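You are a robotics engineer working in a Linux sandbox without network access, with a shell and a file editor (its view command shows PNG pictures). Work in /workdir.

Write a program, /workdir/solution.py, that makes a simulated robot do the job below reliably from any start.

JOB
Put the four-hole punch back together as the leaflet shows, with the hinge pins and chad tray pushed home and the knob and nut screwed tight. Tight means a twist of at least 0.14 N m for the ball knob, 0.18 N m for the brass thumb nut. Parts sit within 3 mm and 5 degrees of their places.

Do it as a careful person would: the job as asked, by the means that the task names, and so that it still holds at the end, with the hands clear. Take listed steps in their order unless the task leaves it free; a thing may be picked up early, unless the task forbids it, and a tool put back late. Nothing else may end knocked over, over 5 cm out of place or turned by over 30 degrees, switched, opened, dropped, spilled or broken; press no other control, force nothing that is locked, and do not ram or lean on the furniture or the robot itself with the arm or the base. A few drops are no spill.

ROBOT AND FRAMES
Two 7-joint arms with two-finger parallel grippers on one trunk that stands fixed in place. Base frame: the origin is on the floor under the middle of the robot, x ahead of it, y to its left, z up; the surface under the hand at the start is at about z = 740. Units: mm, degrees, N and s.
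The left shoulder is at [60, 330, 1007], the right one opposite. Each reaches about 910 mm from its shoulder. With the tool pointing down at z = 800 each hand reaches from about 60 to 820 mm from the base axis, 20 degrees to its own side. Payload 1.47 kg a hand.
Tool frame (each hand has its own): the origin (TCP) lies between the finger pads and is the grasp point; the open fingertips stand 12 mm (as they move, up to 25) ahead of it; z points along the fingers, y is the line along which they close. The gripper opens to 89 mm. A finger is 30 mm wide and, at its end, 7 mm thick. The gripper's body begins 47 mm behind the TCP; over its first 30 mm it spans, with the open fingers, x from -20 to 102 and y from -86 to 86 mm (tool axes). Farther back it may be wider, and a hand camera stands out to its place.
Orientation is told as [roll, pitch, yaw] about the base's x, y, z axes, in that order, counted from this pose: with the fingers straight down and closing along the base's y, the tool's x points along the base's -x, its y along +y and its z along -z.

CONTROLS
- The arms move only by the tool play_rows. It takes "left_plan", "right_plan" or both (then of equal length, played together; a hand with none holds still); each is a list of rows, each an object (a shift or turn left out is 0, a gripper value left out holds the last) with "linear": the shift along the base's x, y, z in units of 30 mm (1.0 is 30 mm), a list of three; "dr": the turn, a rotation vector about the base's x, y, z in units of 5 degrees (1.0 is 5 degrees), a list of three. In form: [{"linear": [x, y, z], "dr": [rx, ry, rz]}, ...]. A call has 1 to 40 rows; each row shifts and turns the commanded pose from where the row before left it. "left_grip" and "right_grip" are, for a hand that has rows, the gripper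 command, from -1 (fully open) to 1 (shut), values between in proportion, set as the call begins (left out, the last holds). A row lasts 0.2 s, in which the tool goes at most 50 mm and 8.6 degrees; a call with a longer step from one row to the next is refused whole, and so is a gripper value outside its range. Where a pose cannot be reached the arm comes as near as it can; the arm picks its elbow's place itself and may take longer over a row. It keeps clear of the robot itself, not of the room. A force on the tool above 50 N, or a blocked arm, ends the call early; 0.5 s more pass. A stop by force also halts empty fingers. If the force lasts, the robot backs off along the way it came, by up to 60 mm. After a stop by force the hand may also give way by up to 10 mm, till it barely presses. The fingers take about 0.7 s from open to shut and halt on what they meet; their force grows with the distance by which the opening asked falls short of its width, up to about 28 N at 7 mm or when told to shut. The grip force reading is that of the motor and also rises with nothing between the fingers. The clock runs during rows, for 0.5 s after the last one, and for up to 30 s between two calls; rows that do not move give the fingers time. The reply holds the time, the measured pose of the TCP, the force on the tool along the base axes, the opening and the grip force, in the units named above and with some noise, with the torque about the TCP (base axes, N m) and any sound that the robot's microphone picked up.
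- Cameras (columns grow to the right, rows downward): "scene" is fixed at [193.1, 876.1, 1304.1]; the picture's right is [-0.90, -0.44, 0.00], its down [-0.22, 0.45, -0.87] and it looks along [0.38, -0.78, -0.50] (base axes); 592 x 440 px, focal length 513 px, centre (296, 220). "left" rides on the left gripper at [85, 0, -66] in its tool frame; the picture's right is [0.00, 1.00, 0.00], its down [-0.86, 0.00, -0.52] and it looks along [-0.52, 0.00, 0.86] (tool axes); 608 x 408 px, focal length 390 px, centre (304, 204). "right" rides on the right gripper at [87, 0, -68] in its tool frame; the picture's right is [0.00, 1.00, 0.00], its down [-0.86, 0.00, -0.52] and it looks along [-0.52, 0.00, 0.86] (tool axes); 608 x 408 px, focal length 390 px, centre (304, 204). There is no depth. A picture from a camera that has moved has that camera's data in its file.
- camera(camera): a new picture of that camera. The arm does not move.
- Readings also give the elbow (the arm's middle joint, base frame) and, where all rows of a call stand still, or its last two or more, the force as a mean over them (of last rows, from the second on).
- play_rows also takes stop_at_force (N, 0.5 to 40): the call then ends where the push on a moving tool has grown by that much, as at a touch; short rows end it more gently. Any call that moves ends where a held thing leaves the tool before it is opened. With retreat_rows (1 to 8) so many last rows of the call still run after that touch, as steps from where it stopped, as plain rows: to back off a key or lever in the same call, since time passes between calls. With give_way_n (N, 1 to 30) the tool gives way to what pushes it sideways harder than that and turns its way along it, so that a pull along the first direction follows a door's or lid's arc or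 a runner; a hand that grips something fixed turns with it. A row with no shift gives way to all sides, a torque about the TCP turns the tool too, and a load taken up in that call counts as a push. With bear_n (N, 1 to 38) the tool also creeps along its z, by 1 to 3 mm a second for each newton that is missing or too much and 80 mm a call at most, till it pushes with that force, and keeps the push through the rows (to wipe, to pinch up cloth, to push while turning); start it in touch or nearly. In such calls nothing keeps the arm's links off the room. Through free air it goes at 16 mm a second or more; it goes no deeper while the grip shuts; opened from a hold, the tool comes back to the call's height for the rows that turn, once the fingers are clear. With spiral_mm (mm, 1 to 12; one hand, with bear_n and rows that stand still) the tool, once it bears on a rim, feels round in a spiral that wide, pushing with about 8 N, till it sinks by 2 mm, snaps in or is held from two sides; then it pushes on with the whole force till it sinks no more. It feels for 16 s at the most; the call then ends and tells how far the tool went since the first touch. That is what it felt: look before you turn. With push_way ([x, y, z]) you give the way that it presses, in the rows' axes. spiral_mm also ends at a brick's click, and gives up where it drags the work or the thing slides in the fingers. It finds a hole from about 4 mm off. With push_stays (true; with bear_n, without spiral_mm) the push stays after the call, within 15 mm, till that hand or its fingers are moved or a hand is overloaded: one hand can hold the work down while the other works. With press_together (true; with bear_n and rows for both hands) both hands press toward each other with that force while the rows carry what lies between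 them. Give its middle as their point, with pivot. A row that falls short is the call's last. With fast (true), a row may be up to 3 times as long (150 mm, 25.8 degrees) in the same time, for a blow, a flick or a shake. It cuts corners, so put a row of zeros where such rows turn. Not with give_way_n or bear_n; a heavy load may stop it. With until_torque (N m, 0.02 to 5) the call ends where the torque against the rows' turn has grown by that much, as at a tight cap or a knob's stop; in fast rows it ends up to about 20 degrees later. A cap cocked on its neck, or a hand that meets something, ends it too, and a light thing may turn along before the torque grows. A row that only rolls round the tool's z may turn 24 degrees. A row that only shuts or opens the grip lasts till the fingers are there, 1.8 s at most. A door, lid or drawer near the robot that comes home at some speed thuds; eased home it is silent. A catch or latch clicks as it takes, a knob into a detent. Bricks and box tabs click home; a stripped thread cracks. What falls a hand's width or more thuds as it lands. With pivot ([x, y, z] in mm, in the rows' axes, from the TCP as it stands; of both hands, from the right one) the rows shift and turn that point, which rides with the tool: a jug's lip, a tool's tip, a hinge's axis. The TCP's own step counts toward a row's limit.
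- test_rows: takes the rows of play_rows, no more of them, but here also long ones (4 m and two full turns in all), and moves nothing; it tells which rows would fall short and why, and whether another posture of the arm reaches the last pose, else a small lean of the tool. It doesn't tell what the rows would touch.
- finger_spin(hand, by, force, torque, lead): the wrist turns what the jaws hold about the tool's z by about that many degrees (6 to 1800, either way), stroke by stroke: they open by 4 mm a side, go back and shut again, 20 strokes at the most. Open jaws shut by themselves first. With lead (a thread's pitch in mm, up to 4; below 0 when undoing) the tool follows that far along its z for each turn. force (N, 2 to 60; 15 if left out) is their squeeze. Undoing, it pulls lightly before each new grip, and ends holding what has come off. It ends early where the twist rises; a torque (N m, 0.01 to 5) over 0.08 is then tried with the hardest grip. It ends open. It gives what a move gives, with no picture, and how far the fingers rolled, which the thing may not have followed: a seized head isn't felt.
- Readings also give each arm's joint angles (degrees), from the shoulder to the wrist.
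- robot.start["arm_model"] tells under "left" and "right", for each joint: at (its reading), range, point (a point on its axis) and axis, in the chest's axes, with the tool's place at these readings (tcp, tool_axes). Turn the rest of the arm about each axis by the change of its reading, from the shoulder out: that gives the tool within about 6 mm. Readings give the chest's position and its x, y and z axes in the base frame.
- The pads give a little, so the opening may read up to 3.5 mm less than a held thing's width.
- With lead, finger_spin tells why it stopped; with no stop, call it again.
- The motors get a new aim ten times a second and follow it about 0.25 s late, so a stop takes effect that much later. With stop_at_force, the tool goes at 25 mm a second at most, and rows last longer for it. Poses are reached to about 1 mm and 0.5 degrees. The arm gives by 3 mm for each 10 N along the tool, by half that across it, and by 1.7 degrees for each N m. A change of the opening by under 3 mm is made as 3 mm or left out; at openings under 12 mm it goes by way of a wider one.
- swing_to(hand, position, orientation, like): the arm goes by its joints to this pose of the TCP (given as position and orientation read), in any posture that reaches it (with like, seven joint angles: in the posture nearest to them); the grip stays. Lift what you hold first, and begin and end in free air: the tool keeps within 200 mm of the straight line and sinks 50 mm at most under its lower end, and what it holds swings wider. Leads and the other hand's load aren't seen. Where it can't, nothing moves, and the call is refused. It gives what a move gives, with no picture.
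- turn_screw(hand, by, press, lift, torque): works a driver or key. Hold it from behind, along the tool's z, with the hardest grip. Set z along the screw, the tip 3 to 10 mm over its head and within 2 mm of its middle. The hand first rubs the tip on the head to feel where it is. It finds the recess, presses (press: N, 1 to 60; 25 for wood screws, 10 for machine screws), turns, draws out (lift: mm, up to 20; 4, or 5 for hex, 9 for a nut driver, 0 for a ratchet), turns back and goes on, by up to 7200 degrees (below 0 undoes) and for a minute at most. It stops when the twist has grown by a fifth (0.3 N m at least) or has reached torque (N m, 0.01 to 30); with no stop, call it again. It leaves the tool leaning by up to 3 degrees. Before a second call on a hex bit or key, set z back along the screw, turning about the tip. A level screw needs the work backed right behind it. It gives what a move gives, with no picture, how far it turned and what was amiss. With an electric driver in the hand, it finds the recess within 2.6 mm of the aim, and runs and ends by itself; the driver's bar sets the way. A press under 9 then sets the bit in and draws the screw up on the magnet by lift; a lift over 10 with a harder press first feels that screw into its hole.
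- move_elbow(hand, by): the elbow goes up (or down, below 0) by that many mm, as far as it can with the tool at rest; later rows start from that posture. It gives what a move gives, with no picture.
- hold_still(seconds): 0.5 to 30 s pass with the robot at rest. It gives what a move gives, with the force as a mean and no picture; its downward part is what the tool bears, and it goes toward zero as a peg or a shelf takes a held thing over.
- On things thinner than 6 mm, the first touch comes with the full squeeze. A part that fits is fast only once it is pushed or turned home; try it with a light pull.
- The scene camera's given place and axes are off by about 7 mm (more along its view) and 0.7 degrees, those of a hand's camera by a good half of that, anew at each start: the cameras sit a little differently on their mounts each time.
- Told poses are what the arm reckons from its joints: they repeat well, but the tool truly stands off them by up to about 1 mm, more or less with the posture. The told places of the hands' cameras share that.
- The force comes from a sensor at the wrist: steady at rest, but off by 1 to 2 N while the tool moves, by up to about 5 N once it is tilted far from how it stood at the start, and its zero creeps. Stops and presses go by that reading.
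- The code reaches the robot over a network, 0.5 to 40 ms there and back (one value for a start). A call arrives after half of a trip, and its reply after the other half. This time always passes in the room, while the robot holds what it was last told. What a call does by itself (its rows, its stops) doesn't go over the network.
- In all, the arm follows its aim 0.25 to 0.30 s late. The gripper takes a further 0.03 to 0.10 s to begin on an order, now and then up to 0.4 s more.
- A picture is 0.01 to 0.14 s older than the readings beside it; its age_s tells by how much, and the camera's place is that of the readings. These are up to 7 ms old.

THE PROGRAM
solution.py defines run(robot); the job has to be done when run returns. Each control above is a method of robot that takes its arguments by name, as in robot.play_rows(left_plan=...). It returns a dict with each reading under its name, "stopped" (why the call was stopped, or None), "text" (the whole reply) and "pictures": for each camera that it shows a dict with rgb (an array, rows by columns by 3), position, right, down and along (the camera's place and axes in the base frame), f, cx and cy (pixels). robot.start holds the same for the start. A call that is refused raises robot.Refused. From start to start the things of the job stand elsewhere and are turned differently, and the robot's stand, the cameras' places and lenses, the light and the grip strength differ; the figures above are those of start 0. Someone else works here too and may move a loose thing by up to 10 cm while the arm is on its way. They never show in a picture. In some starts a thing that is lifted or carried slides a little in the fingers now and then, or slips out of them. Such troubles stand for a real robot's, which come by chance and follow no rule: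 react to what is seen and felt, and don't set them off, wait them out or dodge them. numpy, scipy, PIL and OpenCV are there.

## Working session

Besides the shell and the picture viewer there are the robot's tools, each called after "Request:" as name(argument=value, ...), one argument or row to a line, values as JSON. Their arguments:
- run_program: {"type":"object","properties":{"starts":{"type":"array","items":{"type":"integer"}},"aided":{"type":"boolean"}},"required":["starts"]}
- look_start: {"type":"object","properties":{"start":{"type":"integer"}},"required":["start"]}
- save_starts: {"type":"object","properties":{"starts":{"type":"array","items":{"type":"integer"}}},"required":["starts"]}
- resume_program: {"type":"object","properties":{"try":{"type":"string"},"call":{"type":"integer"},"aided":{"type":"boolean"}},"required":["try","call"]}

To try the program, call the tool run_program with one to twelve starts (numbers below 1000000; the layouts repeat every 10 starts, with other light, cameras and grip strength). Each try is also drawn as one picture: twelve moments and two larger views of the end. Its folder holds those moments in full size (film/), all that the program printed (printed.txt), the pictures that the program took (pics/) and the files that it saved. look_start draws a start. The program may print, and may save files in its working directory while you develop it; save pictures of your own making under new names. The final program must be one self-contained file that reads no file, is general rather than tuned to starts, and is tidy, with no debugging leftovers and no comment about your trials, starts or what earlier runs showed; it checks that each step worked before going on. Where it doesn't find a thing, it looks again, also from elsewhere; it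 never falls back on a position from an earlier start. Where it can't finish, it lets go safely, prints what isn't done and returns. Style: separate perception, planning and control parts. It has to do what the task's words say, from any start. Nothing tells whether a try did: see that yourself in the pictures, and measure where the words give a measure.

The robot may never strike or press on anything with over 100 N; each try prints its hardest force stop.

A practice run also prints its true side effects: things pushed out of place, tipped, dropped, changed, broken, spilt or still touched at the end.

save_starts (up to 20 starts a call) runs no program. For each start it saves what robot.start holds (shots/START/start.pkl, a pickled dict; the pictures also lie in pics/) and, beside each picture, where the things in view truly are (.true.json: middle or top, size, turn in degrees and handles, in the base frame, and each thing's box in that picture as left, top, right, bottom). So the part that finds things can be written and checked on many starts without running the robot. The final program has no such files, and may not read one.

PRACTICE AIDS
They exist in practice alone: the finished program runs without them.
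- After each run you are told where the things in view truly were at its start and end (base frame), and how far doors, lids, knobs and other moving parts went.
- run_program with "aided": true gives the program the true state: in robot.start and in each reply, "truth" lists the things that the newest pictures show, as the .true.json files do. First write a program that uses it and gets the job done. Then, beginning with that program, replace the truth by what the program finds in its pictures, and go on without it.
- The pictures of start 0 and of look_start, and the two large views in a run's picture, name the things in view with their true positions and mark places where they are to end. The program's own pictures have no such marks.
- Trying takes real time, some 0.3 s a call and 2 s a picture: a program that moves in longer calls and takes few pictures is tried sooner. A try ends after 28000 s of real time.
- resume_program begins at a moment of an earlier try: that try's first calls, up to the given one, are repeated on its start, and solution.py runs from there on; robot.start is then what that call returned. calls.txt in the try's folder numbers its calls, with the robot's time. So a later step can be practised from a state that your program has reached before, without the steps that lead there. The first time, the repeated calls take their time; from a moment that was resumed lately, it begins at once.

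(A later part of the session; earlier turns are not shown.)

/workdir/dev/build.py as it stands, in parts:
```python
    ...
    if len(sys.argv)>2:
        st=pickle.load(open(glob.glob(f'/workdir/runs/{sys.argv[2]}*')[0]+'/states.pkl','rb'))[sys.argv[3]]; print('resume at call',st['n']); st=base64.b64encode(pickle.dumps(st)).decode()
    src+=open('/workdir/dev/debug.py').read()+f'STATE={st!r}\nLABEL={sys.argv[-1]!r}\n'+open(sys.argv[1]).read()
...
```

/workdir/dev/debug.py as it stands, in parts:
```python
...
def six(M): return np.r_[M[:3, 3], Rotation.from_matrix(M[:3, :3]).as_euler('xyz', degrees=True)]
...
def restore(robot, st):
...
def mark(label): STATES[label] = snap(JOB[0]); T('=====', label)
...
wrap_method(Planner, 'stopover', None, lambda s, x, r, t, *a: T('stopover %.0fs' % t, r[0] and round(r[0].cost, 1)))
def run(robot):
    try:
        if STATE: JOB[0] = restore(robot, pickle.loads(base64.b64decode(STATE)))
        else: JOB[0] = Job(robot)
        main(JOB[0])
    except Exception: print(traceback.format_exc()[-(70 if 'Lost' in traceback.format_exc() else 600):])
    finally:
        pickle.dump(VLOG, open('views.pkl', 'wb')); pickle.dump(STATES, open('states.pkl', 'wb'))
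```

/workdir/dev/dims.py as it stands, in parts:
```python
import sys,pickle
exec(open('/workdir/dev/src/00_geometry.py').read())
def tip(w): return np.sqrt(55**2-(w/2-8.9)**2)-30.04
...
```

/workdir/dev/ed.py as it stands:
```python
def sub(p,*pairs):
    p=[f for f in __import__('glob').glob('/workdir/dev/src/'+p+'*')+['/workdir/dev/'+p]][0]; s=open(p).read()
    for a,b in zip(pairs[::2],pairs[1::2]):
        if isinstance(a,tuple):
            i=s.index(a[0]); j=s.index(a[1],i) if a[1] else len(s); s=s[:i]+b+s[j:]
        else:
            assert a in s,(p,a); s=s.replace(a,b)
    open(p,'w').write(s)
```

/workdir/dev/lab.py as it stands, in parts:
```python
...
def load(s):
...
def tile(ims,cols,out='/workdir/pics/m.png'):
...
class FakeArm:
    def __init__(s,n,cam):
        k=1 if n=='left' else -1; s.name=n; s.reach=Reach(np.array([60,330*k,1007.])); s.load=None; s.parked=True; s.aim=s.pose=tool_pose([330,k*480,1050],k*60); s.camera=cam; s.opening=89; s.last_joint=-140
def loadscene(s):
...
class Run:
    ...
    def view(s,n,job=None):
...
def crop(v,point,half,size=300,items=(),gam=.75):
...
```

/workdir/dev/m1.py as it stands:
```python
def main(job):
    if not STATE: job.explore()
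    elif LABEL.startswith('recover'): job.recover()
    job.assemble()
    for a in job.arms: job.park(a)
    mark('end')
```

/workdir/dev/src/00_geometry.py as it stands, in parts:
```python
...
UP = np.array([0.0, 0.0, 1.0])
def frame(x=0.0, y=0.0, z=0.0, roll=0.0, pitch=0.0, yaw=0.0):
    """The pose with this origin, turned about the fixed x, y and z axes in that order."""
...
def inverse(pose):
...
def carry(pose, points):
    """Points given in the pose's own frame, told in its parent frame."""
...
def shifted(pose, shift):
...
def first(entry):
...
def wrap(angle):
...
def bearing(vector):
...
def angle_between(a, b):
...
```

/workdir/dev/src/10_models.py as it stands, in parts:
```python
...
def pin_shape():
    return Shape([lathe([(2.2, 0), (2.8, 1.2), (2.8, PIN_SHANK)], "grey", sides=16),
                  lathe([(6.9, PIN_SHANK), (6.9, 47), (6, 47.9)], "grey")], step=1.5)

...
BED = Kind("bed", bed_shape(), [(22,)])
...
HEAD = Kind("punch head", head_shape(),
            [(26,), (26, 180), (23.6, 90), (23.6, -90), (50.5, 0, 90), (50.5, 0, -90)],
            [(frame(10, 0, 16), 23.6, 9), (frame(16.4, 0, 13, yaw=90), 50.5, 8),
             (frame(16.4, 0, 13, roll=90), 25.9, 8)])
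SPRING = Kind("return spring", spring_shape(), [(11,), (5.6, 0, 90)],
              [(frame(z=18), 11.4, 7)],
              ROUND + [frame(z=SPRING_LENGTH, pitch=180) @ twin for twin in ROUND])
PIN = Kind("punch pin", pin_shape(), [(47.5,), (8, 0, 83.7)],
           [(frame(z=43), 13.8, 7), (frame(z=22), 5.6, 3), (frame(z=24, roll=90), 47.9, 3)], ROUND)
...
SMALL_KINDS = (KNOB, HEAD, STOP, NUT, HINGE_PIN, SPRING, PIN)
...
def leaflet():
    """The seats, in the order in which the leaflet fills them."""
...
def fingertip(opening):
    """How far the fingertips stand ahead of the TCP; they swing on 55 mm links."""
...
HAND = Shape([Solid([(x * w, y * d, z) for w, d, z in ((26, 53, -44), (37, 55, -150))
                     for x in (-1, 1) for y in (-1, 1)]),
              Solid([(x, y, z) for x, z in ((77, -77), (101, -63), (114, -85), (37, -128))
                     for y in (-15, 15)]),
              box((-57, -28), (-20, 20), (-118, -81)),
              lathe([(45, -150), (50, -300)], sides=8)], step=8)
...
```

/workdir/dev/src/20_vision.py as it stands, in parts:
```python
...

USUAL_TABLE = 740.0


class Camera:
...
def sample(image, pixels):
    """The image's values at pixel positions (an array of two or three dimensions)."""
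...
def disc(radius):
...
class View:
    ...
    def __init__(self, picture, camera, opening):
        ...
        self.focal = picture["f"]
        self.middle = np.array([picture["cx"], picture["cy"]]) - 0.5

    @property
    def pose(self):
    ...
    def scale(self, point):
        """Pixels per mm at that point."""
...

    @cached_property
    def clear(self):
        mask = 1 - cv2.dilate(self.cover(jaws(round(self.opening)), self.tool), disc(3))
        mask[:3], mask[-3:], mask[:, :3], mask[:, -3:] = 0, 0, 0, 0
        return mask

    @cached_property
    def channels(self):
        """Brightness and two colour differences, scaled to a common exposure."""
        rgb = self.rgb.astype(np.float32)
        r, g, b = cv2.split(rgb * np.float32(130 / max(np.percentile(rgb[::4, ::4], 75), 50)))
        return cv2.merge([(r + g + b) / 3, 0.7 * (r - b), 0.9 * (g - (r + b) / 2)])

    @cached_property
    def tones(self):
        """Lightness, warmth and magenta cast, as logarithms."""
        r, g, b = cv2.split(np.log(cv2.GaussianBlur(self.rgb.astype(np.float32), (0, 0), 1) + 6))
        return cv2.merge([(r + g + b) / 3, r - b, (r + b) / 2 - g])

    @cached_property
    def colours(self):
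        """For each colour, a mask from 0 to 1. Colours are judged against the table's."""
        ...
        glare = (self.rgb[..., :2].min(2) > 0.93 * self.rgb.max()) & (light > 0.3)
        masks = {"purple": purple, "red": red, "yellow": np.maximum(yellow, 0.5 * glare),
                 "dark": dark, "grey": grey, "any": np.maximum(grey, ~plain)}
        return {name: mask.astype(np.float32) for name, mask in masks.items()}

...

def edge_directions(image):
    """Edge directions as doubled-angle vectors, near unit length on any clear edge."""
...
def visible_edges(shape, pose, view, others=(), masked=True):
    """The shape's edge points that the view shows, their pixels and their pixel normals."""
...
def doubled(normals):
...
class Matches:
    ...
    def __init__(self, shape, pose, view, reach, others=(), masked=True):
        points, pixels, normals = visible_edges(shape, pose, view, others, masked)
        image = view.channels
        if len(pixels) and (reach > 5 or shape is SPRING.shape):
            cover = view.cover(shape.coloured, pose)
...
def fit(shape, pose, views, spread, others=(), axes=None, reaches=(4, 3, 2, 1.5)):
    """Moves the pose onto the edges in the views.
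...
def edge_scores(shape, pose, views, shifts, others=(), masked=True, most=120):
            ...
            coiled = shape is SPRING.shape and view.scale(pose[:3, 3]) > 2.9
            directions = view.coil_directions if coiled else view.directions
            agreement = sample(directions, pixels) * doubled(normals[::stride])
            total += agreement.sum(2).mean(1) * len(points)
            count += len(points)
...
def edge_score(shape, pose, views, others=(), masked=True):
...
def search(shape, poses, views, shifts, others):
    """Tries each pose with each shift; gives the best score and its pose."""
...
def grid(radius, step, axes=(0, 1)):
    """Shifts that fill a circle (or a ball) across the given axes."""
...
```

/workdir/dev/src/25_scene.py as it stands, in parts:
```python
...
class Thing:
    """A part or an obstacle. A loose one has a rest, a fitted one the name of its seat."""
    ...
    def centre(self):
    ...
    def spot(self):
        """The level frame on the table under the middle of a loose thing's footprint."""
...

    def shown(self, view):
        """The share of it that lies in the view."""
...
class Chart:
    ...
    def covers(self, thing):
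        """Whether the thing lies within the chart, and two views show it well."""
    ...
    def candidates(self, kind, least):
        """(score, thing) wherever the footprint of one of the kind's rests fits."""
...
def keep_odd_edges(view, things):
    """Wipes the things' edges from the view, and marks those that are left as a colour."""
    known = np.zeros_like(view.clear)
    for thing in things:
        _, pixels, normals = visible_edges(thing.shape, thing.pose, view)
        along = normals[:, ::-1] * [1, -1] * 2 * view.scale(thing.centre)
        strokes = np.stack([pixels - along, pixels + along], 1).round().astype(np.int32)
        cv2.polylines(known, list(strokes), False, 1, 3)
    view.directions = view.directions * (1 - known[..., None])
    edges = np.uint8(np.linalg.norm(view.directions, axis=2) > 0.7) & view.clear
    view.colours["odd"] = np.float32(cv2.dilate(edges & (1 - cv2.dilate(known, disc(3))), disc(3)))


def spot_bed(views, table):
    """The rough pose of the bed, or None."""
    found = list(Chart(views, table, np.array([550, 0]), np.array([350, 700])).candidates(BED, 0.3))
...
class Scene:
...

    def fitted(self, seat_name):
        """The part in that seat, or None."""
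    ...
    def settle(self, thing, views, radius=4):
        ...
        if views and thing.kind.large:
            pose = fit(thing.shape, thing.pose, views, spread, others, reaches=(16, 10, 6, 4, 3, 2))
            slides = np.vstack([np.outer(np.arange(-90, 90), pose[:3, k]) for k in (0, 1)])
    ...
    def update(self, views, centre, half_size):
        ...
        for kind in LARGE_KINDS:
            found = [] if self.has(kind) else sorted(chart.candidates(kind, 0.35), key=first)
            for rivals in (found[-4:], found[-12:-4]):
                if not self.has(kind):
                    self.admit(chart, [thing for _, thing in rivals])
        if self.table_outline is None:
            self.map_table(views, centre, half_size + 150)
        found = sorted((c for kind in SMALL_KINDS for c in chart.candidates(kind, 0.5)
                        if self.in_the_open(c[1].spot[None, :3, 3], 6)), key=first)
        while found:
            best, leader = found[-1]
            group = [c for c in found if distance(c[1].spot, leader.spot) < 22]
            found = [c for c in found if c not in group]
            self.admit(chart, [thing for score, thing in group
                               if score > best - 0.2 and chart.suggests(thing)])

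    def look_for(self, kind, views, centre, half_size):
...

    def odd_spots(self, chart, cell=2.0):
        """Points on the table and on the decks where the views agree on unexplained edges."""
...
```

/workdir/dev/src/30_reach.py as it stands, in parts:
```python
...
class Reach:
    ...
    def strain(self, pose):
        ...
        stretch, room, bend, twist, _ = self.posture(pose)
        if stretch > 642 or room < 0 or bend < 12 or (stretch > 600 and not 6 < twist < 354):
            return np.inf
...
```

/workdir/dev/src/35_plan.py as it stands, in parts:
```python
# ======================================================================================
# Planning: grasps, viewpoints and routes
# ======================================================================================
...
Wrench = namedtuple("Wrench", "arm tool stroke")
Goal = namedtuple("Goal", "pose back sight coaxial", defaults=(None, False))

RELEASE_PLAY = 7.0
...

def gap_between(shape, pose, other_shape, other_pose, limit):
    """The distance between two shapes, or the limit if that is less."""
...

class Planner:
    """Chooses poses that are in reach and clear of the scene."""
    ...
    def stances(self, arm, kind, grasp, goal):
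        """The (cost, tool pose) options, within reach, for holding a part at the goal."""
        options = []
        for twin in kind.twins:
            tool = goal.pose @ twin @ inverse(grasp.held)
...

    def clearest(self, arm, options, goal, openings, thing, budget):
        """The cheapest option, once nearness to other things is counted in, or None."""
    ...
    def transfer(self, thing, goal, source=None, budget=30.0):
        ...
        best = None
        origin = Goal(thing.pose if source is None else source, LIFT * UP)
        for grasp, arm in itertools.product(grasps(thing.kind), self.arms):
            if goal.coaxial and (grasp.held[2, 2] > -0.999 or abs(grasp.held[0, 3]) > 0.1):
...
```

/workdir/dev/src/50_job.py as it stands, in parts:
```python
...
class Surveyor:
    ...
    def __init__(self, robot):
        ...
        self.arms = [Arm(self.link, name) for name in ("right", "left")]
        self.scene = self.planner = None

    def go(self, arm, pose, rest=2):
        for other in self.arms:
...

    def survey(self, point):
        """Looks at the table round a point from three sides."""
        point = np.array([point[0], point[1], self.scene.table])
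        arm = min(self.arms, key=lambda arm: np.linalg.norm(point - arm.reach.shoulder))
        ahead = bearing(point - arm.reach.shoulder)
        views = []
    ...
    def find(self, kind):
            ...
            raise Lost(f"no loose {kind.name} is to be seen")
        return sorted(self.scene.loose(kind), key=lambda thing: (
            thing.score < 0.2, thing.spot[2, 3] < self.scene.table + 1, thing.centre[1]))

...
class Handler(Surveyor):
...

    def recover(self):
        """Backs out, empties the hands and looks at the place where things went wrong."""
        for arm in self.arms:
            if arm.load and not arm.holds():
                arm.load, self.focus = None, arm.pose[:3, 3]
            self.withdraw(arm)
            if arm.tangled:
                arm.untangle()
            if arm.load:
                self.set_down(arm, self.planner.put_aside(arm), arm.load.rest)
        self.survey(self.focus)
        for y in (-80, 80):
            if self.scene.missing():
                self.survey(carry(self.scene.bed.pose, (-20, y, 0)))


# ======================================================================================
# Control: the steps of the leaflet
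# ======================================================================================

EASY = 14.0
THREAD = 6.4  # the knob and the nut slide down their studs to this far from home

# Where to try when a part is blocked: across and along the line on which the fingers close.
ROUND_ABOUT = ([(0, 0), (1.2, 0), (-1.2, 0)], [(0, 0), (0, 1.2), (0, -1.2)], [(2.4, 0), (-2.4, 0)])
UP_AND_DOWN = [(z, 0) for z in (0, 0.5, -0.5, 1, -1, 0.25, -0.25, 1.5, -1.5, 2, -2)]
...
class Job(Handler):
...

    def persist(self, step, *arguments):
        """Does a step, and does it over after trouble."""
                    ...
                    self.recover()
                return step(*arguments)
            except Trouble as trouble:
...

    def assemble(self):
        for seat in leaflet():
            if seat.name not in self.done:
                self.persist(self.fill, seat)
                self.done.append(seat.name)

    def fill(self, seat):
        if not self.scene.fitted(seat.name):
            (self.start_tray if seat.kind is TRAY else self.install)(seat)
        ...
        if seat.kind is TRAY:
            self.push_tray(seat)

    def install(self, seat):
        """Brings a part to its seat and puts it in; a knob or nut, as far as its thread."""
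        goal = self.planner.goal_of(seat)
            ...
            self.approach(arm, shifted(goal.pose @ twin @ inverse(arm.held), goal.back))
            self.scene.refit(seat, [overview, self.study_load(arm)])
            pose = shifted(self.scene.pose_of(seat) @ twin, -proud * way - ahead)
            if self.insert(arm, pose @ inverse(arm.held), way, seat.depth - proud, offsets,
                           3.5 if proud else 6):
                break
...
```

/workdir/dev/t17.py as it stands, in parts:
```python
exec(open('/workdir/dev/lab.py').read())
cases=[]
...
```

View /workdir/pics/m.png

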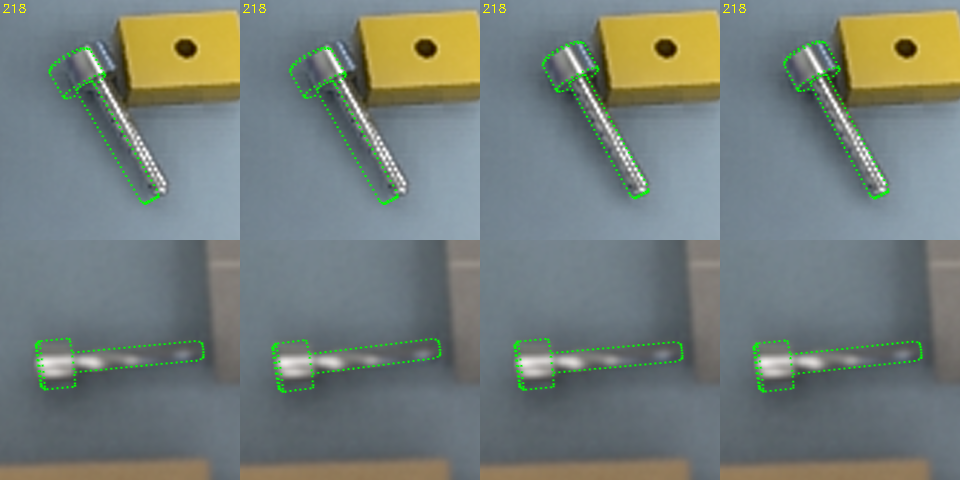

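```bash
cd /workdir/dev; cat > /tmp/e.py <<'E'
from ed import sub
sub('20','''        self.middle = np.array([picture["cx"], picture["cy"]]) - 0.5
''','''        self.middle = np.array([picture["cx"], picture["cy"]]) - 0.5
        self.edge_maps, self.wiped = {}, np.zeros(self.rgb.shape[:2], np.uint8)
''',
'''        masks = {"purple": purple, "red": red, "yellow": np.maximum(yellow, 0.5 * glare),
                 "dark": dark, "grey": grey, "any": np.maximum(grey, ~plain)}
''','''        busy = np.uint8(cv2.morphologyEx(light, cv2.MORPH_GRADIENT, disc(1)) > 0.12)
        steel = np.maximum(grey, plain * cv2.morphologyEx(busy, cv2.MORPH_CLOSE, disc(2)))
        masks = {"purple": purple, "red": red, "yellow": np.maximum(yellow, 0.5 * glare),
                 "dark": dark, "grey": grey, "steel": steel, "any": np.maximum(grey, ~plain)}
''',
("    @cached_property\n    def directions(self)","def edge_directions"),'''    @cached_property
    def blurred_coils(self):
        return cv2.GaussianBlur(self.coils, (0, 0), 2)

    @cached_property
    def matte(self):
        """The channels without the narrow streaks of glare that lie on polished steel."""
        light, warm, green = cv2.split(self.channels)
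        return cv2.merge([cv2.morphologyEx(light, cv2.MORPH_OPEN, disc(3)), 2 * warm, green])

    def directions(self, image):
        """The edge directions in the image of that name, less the edges that were wiped."""
        if image not in self.edge_maps:
            found = edge_directions(getattr(self, image))
            self.edge_maps[image] = found * (1 - self.wiped[..., None])
        return self.edge_maps[image]


''',
"        image = view.channels\n","        image = view.matte if shape is PIN.shape else view.channels\n",
'''            directions = view.coil_directions if coiled else view.directions
            agreement = sample(directions, pixels) * doubled(normals[::stride])
''','''            image = "blurred_coils" if coiled else "matte" if shape is PIN.shape else "channels"
            agreement = sample(view.directions(image), pixels) * doubled(normals[::stride])
''')
sub('25',("    known = np.zeros_like(view.clear)\n","def spot_bed"),'''    for thing in things:
        _, pixels, normals = visible_edges(thing.shape, thing.pose, view)
        along = normals[:, ::-1] * [1, -1] * 2 * view.scale(thing.centre)
        strokes = np.stack([pixels - along, pixels + along], 1).round().astype(np.int32)
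        cv2.polylines(view.wiped, list(strokes), False, 1, 3)
    view.edge_maps.clear()
    edges = np.uint8(np.linalg.norm(view.directions("channels"), axis=2) > 0.7) & view.clear
    edges &= 1 - cv2.dilate(view.wiped, disc(3))
    view.colours["odd"] = np.float32(cv2.dilate(edges, disc(3)))


''')
sub('10','PIN_SHANK)], "grey", sides=16)','PIN_SHANK)], "steel", sides=16)','(6, 47.9)], "grey")','(6, 47.9)], "steel")')
E
PYTHONPATH=. python /tmp/e.py; python t16.py; (python t7.py 60 61 62 63 64 & python t7.py 65 66 67 68 69; wait) 2>&1 | cut -c1-400
```

```text
0.31 0 [ 436.5 -184.     0. ] [0.45 0.16] [ 433.66 -184.64    0.  ] 0.09 [0.5 0.2] 0.0
0.32 0 [ 430.5 -172.     0. ] [0.42 0.14] [ 426.78 -169.36    0.  ] 0.04 [0.35 0.09] 0.0
0.43 1 [ 429.  -164.5  -60. ] [0.43 0.01] [ 425.33 -169.31  -63.88] 0.08 [0.2  0.11] 0.0
0.5 1 [ 439.5 -182.5  120. ] [0.65 0.01] [ 442.35 -181.25  113.93] 0.21 [0.37 0.07] 0.0
65 14 stand:69 tray:63 plate:69 rack:79 knob:76 head:54,51,51,56 stop:73 nut:76 pin:45,51 spring:70,65,64,65 pin:58,56,65,63 [array([188.,   8.]), array([  0., 686.])] []
66 13 stand:74 tray:62 plate:68 rack:77 knob:75 head:58,60,59,55 stop:73 nut:79 pin:48,48 spring:66,61,67,66 pin:53,63,62,61 [array([197., -18.]), array([ 28., 728.]), array([ 87., 635.])] []
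67 12 stand:71 tray:66 plate:72 rack:78 knob:76 head:58,59,53,59 stop:78 nut:81 pin:46,54 spring:62,62,64,66 pin:61,60,54,62 [array([183., -12.]), array([ 74., 664.])] []
68 10 stand:72 tray:67 plate:70 rack:78 knob:79 head:60,59,61,57 stop:73 nut:79 pin:48,50 spring:66,62,67,67 pin:65,61,59,33/1 [array([190., -22.]), array([ 64., 664.])] []
69 11 stand:70 tray:60 plate:70 rack:82 knob:76 head:58,51,59,59,32/3 stop:70 nut:77 pin:49,51 spring:63,65,64,63 pin:63,53,64,65 [array([193.,  10.]), array([ 72., 685.])] []
60 16 stand:70 tray:61 plate:69 rack:77 knob:74 head:54,55,60,57 stop:71 nut:72 pin:52,44 spring:60,63,61,58 pin:49,54,32,64 [array([185.,   4.]), array([ 77., 741.]), array([ 95., 640.])] []
61 14 stand:50 tray:68 plate:70 rack:75 knob:77 head:58,60,57,58,30/2 stop:70 nut:75 pin:52,50 spring:66,61,63,63 pin:58,65,58,58 [array([192.,   2.]), array([ 98., 684.])] []
62 12 stand:59 tray:63 plate:72 rack:79 knob:76 head:61,59,60,62 stop:73 nut:74 pin:51,46 spring:64,63,62,63 pin:66,68,67,39 [array([185.,   6.]), array([ 43., 668.])] []
63 11 stand:58 tray:60 plate:72 rack:78 knob:77 head:59,53,61,62 stop:69 nut:79 pin:46,47 spring:67,64,65,67 pin:64,59,60,60 [array([195.,   9.]), array([ 67., 697.])] []
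64 10 stand:60 tray:64 plate:68 rack:78 knob:75 head:62,55,55,62 stop:78 nut:77 pin:52,45 spring:62,63,66,58 pin:29,52,55,60 [array([184., -29.]), array([ 43., 677.])] []
```

```bash
cd /workdir/dev; cat > /tmp/e.py <<'E'
from ed import sub
sub('25','''    def lookalikes(self):''','''    @property
    def evidence(self):
        """By how much its edges show better than they do by chance. A pin's are faint."""
        return self.score - (0.22 if self.kind is PIN else 0.35)

    def lookalikes(self):''',
"                if len(yaws) * step == 180 and not facing:","                if not rest.round and not facing:",
'''        plausible = (thing.score > (0.15 if thing.kind is PIN else 0.3) and fill > 0.45
''','''        plausible = (thing.evidence > 0 and fill > 0.45
''',
"        if thing.score < (0.2 if thing.kind is PIN else 0.3) or chart.misses(thing):","        if thing.evidence < -0.04 or chart.misses(thing):",
("        return [kind for kind in SMALL_KINDS\n","    def near("),'''        known, needed = ([each.kind for each in group] for group in (self.things, leaflet()))
        return [kind for kind in SMALL_KINDS if known.count(kind) < needed.count(kind)]

''',
("        found = sorted((c for kind in SMALL_KINDS","        while found:"),'''        self.admit_small(chart, SMALL_KINDS, 0.5)
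        self.admit_small(chart, self.missing(), 0.35)

    def admit_small(self, chart, kinds, least):
        """Takes in the parts of these kinds whose colour fills their footprint that well."""
        found = sorted((c for kind in kinds for c in chart.candidates(kind, least)
                        if self.in_the_open(c[1].spot[None, :3, 3], 6)), key=first)
''',
"        if score > 0.33:\n","        if thing and thing.evidence > 0.1:\n")
E
PYTHONPATH=. python /tmp/e.py; python t13.py 025_start67 214,216,218 PIN HEAD; python t7.py 61 69 | cut -c1-300
```

```text
1.1s bed(550,-154)0/0.69 stan(728,-170)0/0.70 tray(331,-430)0/0.62 plat(349,102)0/0.73 rack(588,152)0/0.81 pin(276,-144)0/0.56 nut(481,-399)0/0.78 pin(520,202)0/0.48 pin(537,342)0/0.58 knob(366,-90)0/0.77 pin(463,-47)0/0.52 pin(355,-195)0/0.55 stop(418,-203)0/0.74 pin(437,-183)1/0.38
punch pin 3.4s 18 [(0.36, [438.0, -184.0, 752.0], 1), (0.21, [648.0, -12.0, 752.0], 1), (0.19, [638.0, -252.0, 752.0], 1)]
punch head 29.6s 54 [(0.46, [408.0, -4.0, 759.0], 3), (0.42, [410.0, -7.0, 772.0], 5), (0.4, [409.0, -7.0, 759.0], 2)]
61 13 stand:50 tray:68 plate:70 rack:75 knob:77 head:58,60,57,58 stop:70 nut:75 pin:52,50 spring:66,61,63,63 pin:58,65,58,58 [array([192.,   2.]), array([ 98., 684.])] []
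69 13 stand:70 tray:60 plate:70 rack:82 knob:76 head:58,51,59,59 stop:70 nut:77 pin:49,51 spring:63,65,64,63 pin:63,53,64,65 [array([193.,  10.]), array([ 72., 685.])] []
```

```bash
cd /workdir/dev; cat >> t13.py <<'E'
t=max(f,key=first)[1]; tile([crop(v,t.centre,45,260,[(t.shape,t.pose,sc.near(t))]+[(o.shape,o.pose) for o in sc.near(t,0) if o.kind.large][:2]) for v in V],3)
E
python t13.py 025_start67 214,216,218 HEAD | tail -1
```

```text
punch head 28.3s 54 [(0.46, [408.0, -4.0, 759.0], 3), (0.42, [410.0, -7.0, 772.0], 5), (0.4, [409.0, -7.0, 759.0], 2)]
```

View /workdir/pics/m.png

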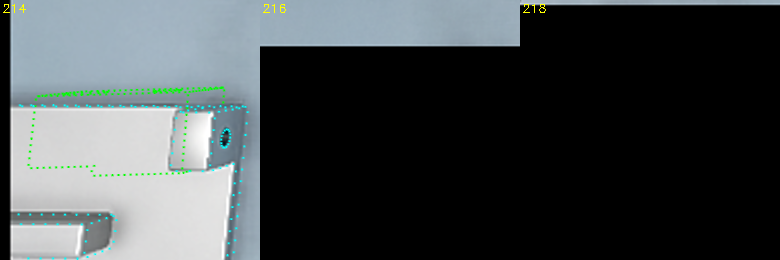

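```bash
cd /workdir/dev; cat > /tmp/e.py <<'E'
from ed import sub
sub('25',("        found = []\n        for point in self.odd_spots","    def odd_spots"),'''        found = []
        for point, rest in itertools.product(self.odd_spots(chart), kind.rests):
            others = self.near(Thing(kind, frame(*point)), 30)
            poses = [frame(*point, yaw=yaw) @ rest.pose
                     for yaw in range(0, 1 if rest.round else 360, 12)]
            thing = Thing(kind, search(kind.shape, poses, views, grid(18, 1.1), others)[1], rest)
            self.settle(thing, views)
            if chart.covers(thing) and all(thing.gap_to(other, 0) > -3 for other in others):
                found.append((thing.evidence, thing))
        evidence, thing = max(found, key=first, default=(0, None))
        if evidence > 0.08:
            self.things.append(thing)
        return found

''',
'''    def shown(self, view):''','''    def gap_to(self, other, limit):
        return gap_between(self.shape, self.pose, other.shape, other.pose, limit)

    def shown(self, view):''',
'''    def fitted(self, seat_name):''','''    def follow_bed(self, views):
        """Finds the bed anew, if the views show it better somewhere else."""
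        self.bed.score = edge_score(BED.shape, self.bed.pose, views, self.near(self.bed))
        rough = spot_bed(views, self.table)
        if rough is not None:
            pose = fit(BED.shape, rough, views, (5, 5, 0, 0, 0, 8), reaches=COARSE_TO_FINE)
            score = edge_score(BED.shape, pose, views)
            if score > self.bed.score + 0.1:
                self.move_bed(pose)
                self.bed.score = score

    def fitted(self, seat_name):''',
"reaches=(16, 10, 6, 4, 3, 2))","reaches=COARSE_TO_FINE)")
sub('20',"USUAL_TABLE = 740.0\n","USUAL_TABLE = 740.0\nCOARSE_TO_FINE = (16, 10, 6, 4, 3, 2)  # how far to look for edges, in pixels\n")
s=open('src/35_plan.py').read(); i=s.index('def gap_between'); j=s.index('class Planner'); g=s[i:j]
sub('35',g,'')
s=open('src/00_geometry.py').read(); open('src/00_geometry.py','w').write(s+g)
sub('50','''        self.scene = self.planner = None
''','''        self.scene = self.planner = None
        self.focus = None  # where the hands last worked
''',
("    def recover(self):","# ======================================================================================\n# Control: the steps"),'''    def empty_hands(self):
        """Backs out of close work, and sets down whatever is still held."""
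        for arm in self.arms:
            if arm.load and not arm.holds():
                arm.load, self.focus = None, arm.pose[:3, 3]
            self.withdraw(arm)
            if arm.tangled:
                arm.untangle()
            if arm.load:
                self.set_down(arm, self.planner.put_aside(arm), arm.load.rest)

    def take_stock(self):
        """Looks at the place where things went wrong, and on the bed for what is missing."""
        if self.scene.bed.evidence < 0.05:
            self.scene.follow_bed([view for arm in self.arms for view in self.views_of_bed(arm)])
        self.survey(self.focus)
        for y in (-80, 80):
            if self.scene.missing():
                self.survey(carry(self.scene.bed.pose, (-20, y, 0)))

    def stand_down(self):
        """Ends with both hands empty and away from the work."""
        for _ in range(3):
            with contextlib.suppress(Trouble):
                self.empty_hands()
                for arm in self.arms:
                    self.park(arm)
                return


''',
'''    def assemble(self):
        for seat in leaflet():
            if seat.name not in self.done:
                self.persist(self.fill, seat)
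                self.done.append(seat.name)

    def fill(self, seat):
''','''    def recover(self):
        """Gets ready to go on. A spring that has been knocked off is to be fitted again."""
        self.empty_hands()
        if self.focus is None:
            return
        for seat in leaflet():
            spring = seat.kind is SPRING and self.scene.fitted(seat.name)
            if (spring and np.linalg.norm((spring.centre - self.focus)[:2]) < 70
                    and not self.scene.fitted(seat.name.replace(SPRING.name, PIN.name))
                    and not self.looks_fitted(self.nearer_arm(spring.centre), seat)):
                self.scene.things.remove(spring)
                self.done.remove(seat.name)
        self.take_stock()

    def left_to_do(self):
        return [seat for seat in leaflet() if seat.name not in self.done]

    def assemble(self):
        for _ in range(2 * len(leaflet())):
            if self.left_to_do():
                self.persist(self.fill_next)

    def fill_next(self):
        seat = self.left_to_do()[0]
''',
'''            self.push_tray(seat)

''','''            self.push_tray(seat)
        self.done.append(seat.name)

''',
'''    def persist(self, step, *arguments):''','''    def persist(self, step):''',"return step(*arguments)","return step()",
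'''    def survey(self, point):''','''    def nearer_arm(self, point):
        return min(self.arms, key=lambda arm: np.linalg.norm(point - arm.reach.shoulder))

    def survey(self, point):''',
'''        arm = min(self.arms, key=lambda arm: np.linalg.norm(point - arm.reach.shoulder))
        ahead''','''        arm = self.nearer_arm(point)
        ahead''',
'''        return sorted(self.scene.loose(kind), key=lambda thing: (
            thing.score < 0.2, thing.spot[2, 3] < self.scene.table + 1, thing.centre[1]))''','''        return sorted(self.scene.loose(kind),
                      key=lambda thing: (thing.spot[2, 3] < self.scene.table + 1, thing.centre[1]))''',
'''            self.scene.refit(seat, [overview, self.study_load(arm)])
''','''            self.scene.refit(seat, [overview, self.study_load(arm)])
            if self.scene.bed.evidence < 0:
                raise Trouble("the bed is not where it was")
''')
open('src/60_run.py','w').write('''

def run(robot):
    job = Job(robot)
    try:
        job.persist(job.explore)
        job.assemble()
    except Lost as reason:
        print(f"Giving up: {reason}.")
    finally:
        job.stand_down()
        left = ", ".join(seat.name for seat in job.left_to_do())
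        print(f"Not done: {left}." if left else "The punch is assembled.")
''')
open('m1.py','w').write('''def main(job):
    try:
        if not STATE: job.persist(job.explore)
        elif LABEL.startswith('recover'): job.recover()
        job.assemble()
    finally:
        job.stand_down(); print('left', [s.name for s in job.left_to_do()][:1])
    mark('end')
''')
E
PYTHONPATH=. python /tmp/e.py; tail -c 100 src/50_job.py | od -c | tail -3; grep -h refit ../runs/025*/trace.txt ../runs/024*/trace.txt ../runs/023*/trace.txt | awk '{print $NF}' | grep -v ']' | sort -n | head -20 | tr '\n' ' '
cat > t18.py <<'E'
exec(open('/workdir/dev/lab.py').read())
st=pickle.load(open(glob.glob(f'/workdir/runs/{sys.argv[1]}*')[0]+'/states.pkl','rb'))[sys.argv[2]]; j=restore(None,st)
Arm.pose=property(lambda a:a.aim); Arm.opening=89; Arm.last_joint=-100
seat=[s for s in leaflet() if s.name not in j.done][0]; goal=j.planner.goal_of(seat)
def d(p): return p and (round(p.cost,1),p.arm.name,p.pick[:3,3],tool_angles(p.pick),p.put[:3,3],tool_angles(p.put),p.grasp.width)
for th in j.scene.loose(seat.kind):
    t=time.time(); p=j.planner.transfer(th,goal); print(seat.name,th.centre,th.kind.rests.index(th.rest),d(p),round(time.time()-t))
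    t=time.time(); s,r=j.planner.stopover(th,goal,(p.cost if p else np.inf)-4); print('  stop',d(s),r and th.kind.rests.index(r),round(time.time()-t))
E
python t18.py 025_start66 'punch head 4'
```

```text
0000120       d   o   e   s       n   o   t       g   o       h   o   m
0000140   e   "   )  \n
0000144
0.49 0.5 0.5 0.51 0.51 0.51 0.56 0.57 0.57 0.57 0.57 0.58 0.58 0.59 0.59 0.6 0.6 0.6 0.6 0.61 punch head 4 [ 752.82 -115.4   742.26] 0 None 0
  stop (np.float64(19.8), 'right', array([ 740.86, -119.52,  756.49]), array([   0.  ,   60.  , -161.19]), array([531.09, -88.98, 756.49]), array([  -0.,   60., -135.]), 50.5) 0 80
```

```bash
cd /workdir/dev; sed '/^for th in/,$d' t18.py > t19.py; cat >> t19.py <<'E'
th=j.scene.loose(HEAD)[0]; print(six(th.pose),six(j.scene.bed.pose),[(o.kind.name,o.centre.round(),round(th.gap_to(o,99))) for o in j.scene.near(th,20)]); P=j.planner; arm=j.arms[0]; o=Goal(th.pose,LIFT*UP); seen=set()
for g in grasps(HEAD):
    for c,tool in P.stances(arm,HEAD,g,o):
        k=(g.width,*tool_angles(tool).round()[1:])
        if k in seen: continue
        seen.add(k); print(np.array(k),round(g.cost,1),round(c,1),[round(P.clearance(arm,shifted(tool,z*UP),g.width+8,9,th),1) for z in (0,55,85)],np.array(arm.reach.posture(tool)).round())
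E
python t19.py 025_start66 'punch head 4' | sed 's/np.float64//g'
```

```text
[ 758.12 -130.97  729.26    0.      0.    108.81] [543.13 171.93 728.94   0.     0.     4.45] [('leaflet stand', array([741., 170., 902.]), 28)]
[  50.5   10.  -161. ] 1.5 1.0 [(-7.0), 9, (5.0)] [ 605.  430.   46.  178. 1114.]
[ 50.5 -10.   19. ] 1.9 1.3 [(-7.0), 9, (5.0)] [ 599.  424.   45.   -2. 1121.]
[  50.5   20.  -161. ] 2.4 1.7 [(-7.0), 9, (5.5)] [ 572.  397.   27.  177. 1140.]
[ 50.5 -20.   19. ] 2.4 2.0 [(-7.0), 9, (5.5)] [ 572.  397.   27.   -3. 1140.]
[  50.5    0.  -161. ] 2.5 2.4 [(-6.7), 9, (6.1)] [ 638.  463.   67.  178. 1064.]
[  50.5   60.  -161. ] 5.5 6.5 [(0.4), (8.4), 9] [ 545.  370.   19.    4. 1155.]
```

```bash
cd /workdir/dev; cat > /tmp/e.py <<'E'
from ed import sub
sub('35',('        options = []\n        for twin in kind.twins:','    def clearest'),'''        options, pads = [], frame(z=fingertip(grasp.width) - 7)
        for twin in kind.twins:
            square = goal.pose @ twin @ inverse(grasp.held)
            if abs(square[2, 1]) > 0.03 or square[2, 2] > -0.42:
                continue
            for cant in goal.cants:
                tool = square @ pads @ frame(roll=cant) @ inverse(pads)
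                if self.headroom(tool, grasp.width + 2 * abs(cant)) < 1:
                    break
                strain = max(arm.reach.strain(tool), arm.reach.strain(shifted(tool, goal.back)))
                cost = strain + abs(cant) / 2 + (angle_between(tool[:3, 2], -UP) / 30) ** 2
                if goal.sight is not None:
                    cost += (wrap(bearing(-tool[:3, 0]) - bearing(goal.sight)) / 70) ** 2
                options.append((cost + arm.reach.posture(tool).twist / 200, tool))
        return sorted((option for option in options if option[0] < np.inf), key=first)

''',
'''Goal = namedtuple("Goal", "pose back sight coaxial", defaults=(None, False))
''','''
# back: the shift to where the part comes from; sight: the way in which the camera had best
# look; coaxial: the hand has to be on the part's axis; cants: how far the fingers may lean
# sideways against the part's faces, which is harmless as long as the part is loose.
Goal = namedtuple("Goal", "pose back sight coaxial cants", defaults=(None, False, (0,)))
''',
"        origin = Goal(thing.pose if source is None else source, LIFT * UP)\n",
'''        origin = Goal(thing.pose if source is None else source, LIFT * UP,
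                      cants=(0,) if thing.kind.large else (0, 7, -7))
''')
sub('50','''        return sorted(self.scene.loose(kind),
                      key=lambda thing: (thing.spot[2, 3] < self.scene.table + 1, thing.centre[1]))''','''        # Seats are filled from the right, so parts far from the left arm are used up first.
        return sorted(self.scene.loose(kind), key=lambda thing: (
            thing.spot[2, 3] < self.scene.table + 1,
            -np.linalg.norm(thing.centre - self.arms[1].reach.shoulder)))''')
sub('30','''        if stretch > 642 or room < 0''','''        if stretch > 643 or room < 0''')
E
PYTHONPATH=. python /tmp/e.py; python t18.py 025_start66 'punch head 4'| sed 's/np.float64//g;s/array//g';python t18.py 025_start66 'punch head 1'| sed 's/np.float64//g;s/array//g'; cat t9.py
```

```text
punch head 4 [ 752.82 -115.4   742.26] 0 None 1
  stop ((6.5), 'right', ([ 752.84, -122.2 ,  761.01]), ([ -7.  ,   0.  , 108.81]), ([544.56, -84.56, 761.14]), ([  0.,   0., 135.]), 23.6) 0 146
punch head 1 [ 582.61 -205.2   742.26] 0 ((4.3), 'right', ([ 597.72, -204.9 ,  759.86]), ([   0.  ,  -10.  , -178.87]), ([553.66,  52.52, 785.86]), ([  0.  , -10.  ,   4.42]), 23.6) 1
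  stop None None 1
punch head 1 [443.43  55.86 742.26] 0 ((3.8), 'right', ([429.13,  60.78, 759.86]), ([  0.  , -10.  , -19.01]), ([553.66,  52.52, 785.86]), ([  0.  , -10.  ,   4.42]), 23.6) 1
  stop None None 0
punch head 1 [ 752.82 -115.4   742.26] 0 ((8.9), 'right', ([ 755.62, -130.39,  759.73]), ([ -7.  , -10.  , 108.81]), ([553.66,  52.52, 785.86]), ([  0.  , -10.  ,   4.42]), 23.6) 1
  stop None None 33
punch head 1 [ 531.68 -136.58  742.26] 0 ((4.3), 'right', ([ 545.91, -131.48,  759.86]), ([   0. ,  -10. , -160.3]), ([553.66,  52.52, 785.86]), ([  0.  , -10.  ,   4.42]), 23.6) 1
  stop None None 1
exec(open('/workdir/dev/lab.py').read())
for s in map(int,sys.argv[1:]):
    sc,P=loadscene(s); o=[]
    for seat in leaflet():
        g=P.goal_of(seat); th=min(sc.loose(seat.kind),key=lambda t:distance(t.pose,g.pose)+(t.score<.2)*999); t=time.time(); tr=P.transfer(th,g)
        o.append(seat.kind.name.split()[-1][:3]+(' NONE' if not tr else ' %s%.0f/p%.0f,%.0f'%(tr.arm.name[0],tr.cost,tool_angles(tr.put)[1],tool_angles(tr.put)[2]))+(' (%.0fs)'%(time.time()-t) if time.time()-t>2 else ''))
        th.pose=g.pose; th.rest=None
    print(s,'|'.join(o))
```

```bash
cd /workdir/dev; sed '/^for th in/,$d' t18.py > t19.py; cat >> t19.py <<'E'
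th=j.scene.loose(HEAD)[0]; P=j.planner; print([p[:2] for p in P.free_spots(th)])
import cProfile,pstats
def f():
  for p in P.free_spots(th)[:2]:
    for yaw in range(0,360,90):
        halt=Goal(frame(*p,yaw=yaw)@HEAD.rests[0].pose,LIFT*UP); t=time.time(); a=P.transfer(th,halt); t1=time.time(); b=P.transfer(th,goal,halt.pose); print(p,yaw,P.room_for(th,halt.pose),a and round(a.cost,1),b and round(b.cost,1),round(t1-t,1),round(time.time()-t1,1))
cProfile.run('f()','/tmp/p'); pstats.Stats('/tmp/p').sort_stats('cumtime').print_stats(12)
E
python t19.py 025_start66 'punch head 4' | sed 's/np.float64//g;s/array//g' | cut -c1-130
```

```text
[([400.,  60.]), ([440.,   0.]), ([540., -80.]), ([ 500., -140.]), ([ 580., -140.]), ([ 480., -220.])]
[400.    60.   729.26] 0 True 5.5 None 1.6 2.6
[400.    60.   729.26] 90 True 6.8 26.4 1.9 2.6
[400.    60.   729.26] 180 True 6.4 None 1.8 2.6
[400.    60.   729.26] 270 True 6.0 None 1.6 2.6
[440.     0.   729.26] 0 True 5.5 29.6 1.2 2.6
[440.     0.   729.26] 90 True 6.8 26.2 1.8 2.6
[440.     0.   729.26] 180 True 6.4 None 1.6 2.3
[440.     0.   729.26] 270 True 5.9 None 1.5 2.6
Mon Jan  4 02:05:34 2027    /tmp/p

         21879218 function calls (21876246 primitive calls) in 33.555 seconds

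   Ordered by: cumulative time
   List reduced from 205 to 12 due to restriction <12>

   ncalls  tottime  percall  cumtime  percall filename:lineno(function)
        1    0.000    0.000   33.592   33.592 {built-in method builtins.exec}
        1    0.000    0.000   33.592   33.592 <string>:1(<module>)
        1    0.000    0.000   33.592   33.592 /workdir/dev/t19.py:8(f)
       16    0.130    0.008   33.209    2.076 /workdir/dev/src/35_plan.py:94(transfer)
    87051    0.887    0.000   21.360    0.000 /workdir/dev/src/35_plan.py:62(stances)
   120645    6.809    0.000   16.175    0.000 /workdir/dev/src/30_reach.py:29(posture)
    54427    0.219    0.000   11.359    0.000 /workdir/dev/src/00_geometry.py:190(gap_between)
    80430    0.156    0.000   11.084    0.000 /workdir/dev/src/30_reach.py:53(strain)
    41248    2.096    0.000   10.203    0.000 /workdir/dev/src/00_geometry.py:181(gap)
     5089    0.071    0.000    9.502    0.002 /workdir/dev/src/35_plan.py:80(clearest)
     3997    0.073    0.000    9.418    0.002 /workdir/dev/src/35_plan.py:42(clearance)
  1634198    8.439    0.000    8.439    0.000 {method 'reduce' of 'numpy.ufunc' objects}
```

```bash
cd /workdir/dev; cat > /tmp/e.py <<'E'
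from ed import sub
sub('35',"[(HAND, other.pose) for other","[(HAND, other.berth) for other",
'"""Chooses poses that are in reach and clear of the scene."""','"""Chooses poses that are in reach, and clear of the scene and of the other, parked hand."""')
E
PYTHONPATH=. python /tmp/e.py; python t18.py 025_start66 'punch head 4'| sed 's/np.float64//g;s/array//g'; sed -i 's/s.camera=cam;/s.berth=s.aim; s.camera=cam;/' lab.py; python build.py m1.py
```

```text
punch head 4 [ 752.82 -115.4   742.26] 0 None 1
  stop ((5.5), 'right', ([ 752.84, -122.2 ,  761.01]), ([ -7.  ,   0.  , 108.81]), ([393.55,  60.  , 761.14]), ([0., 0., 0.]), 23.6) 0 17
```

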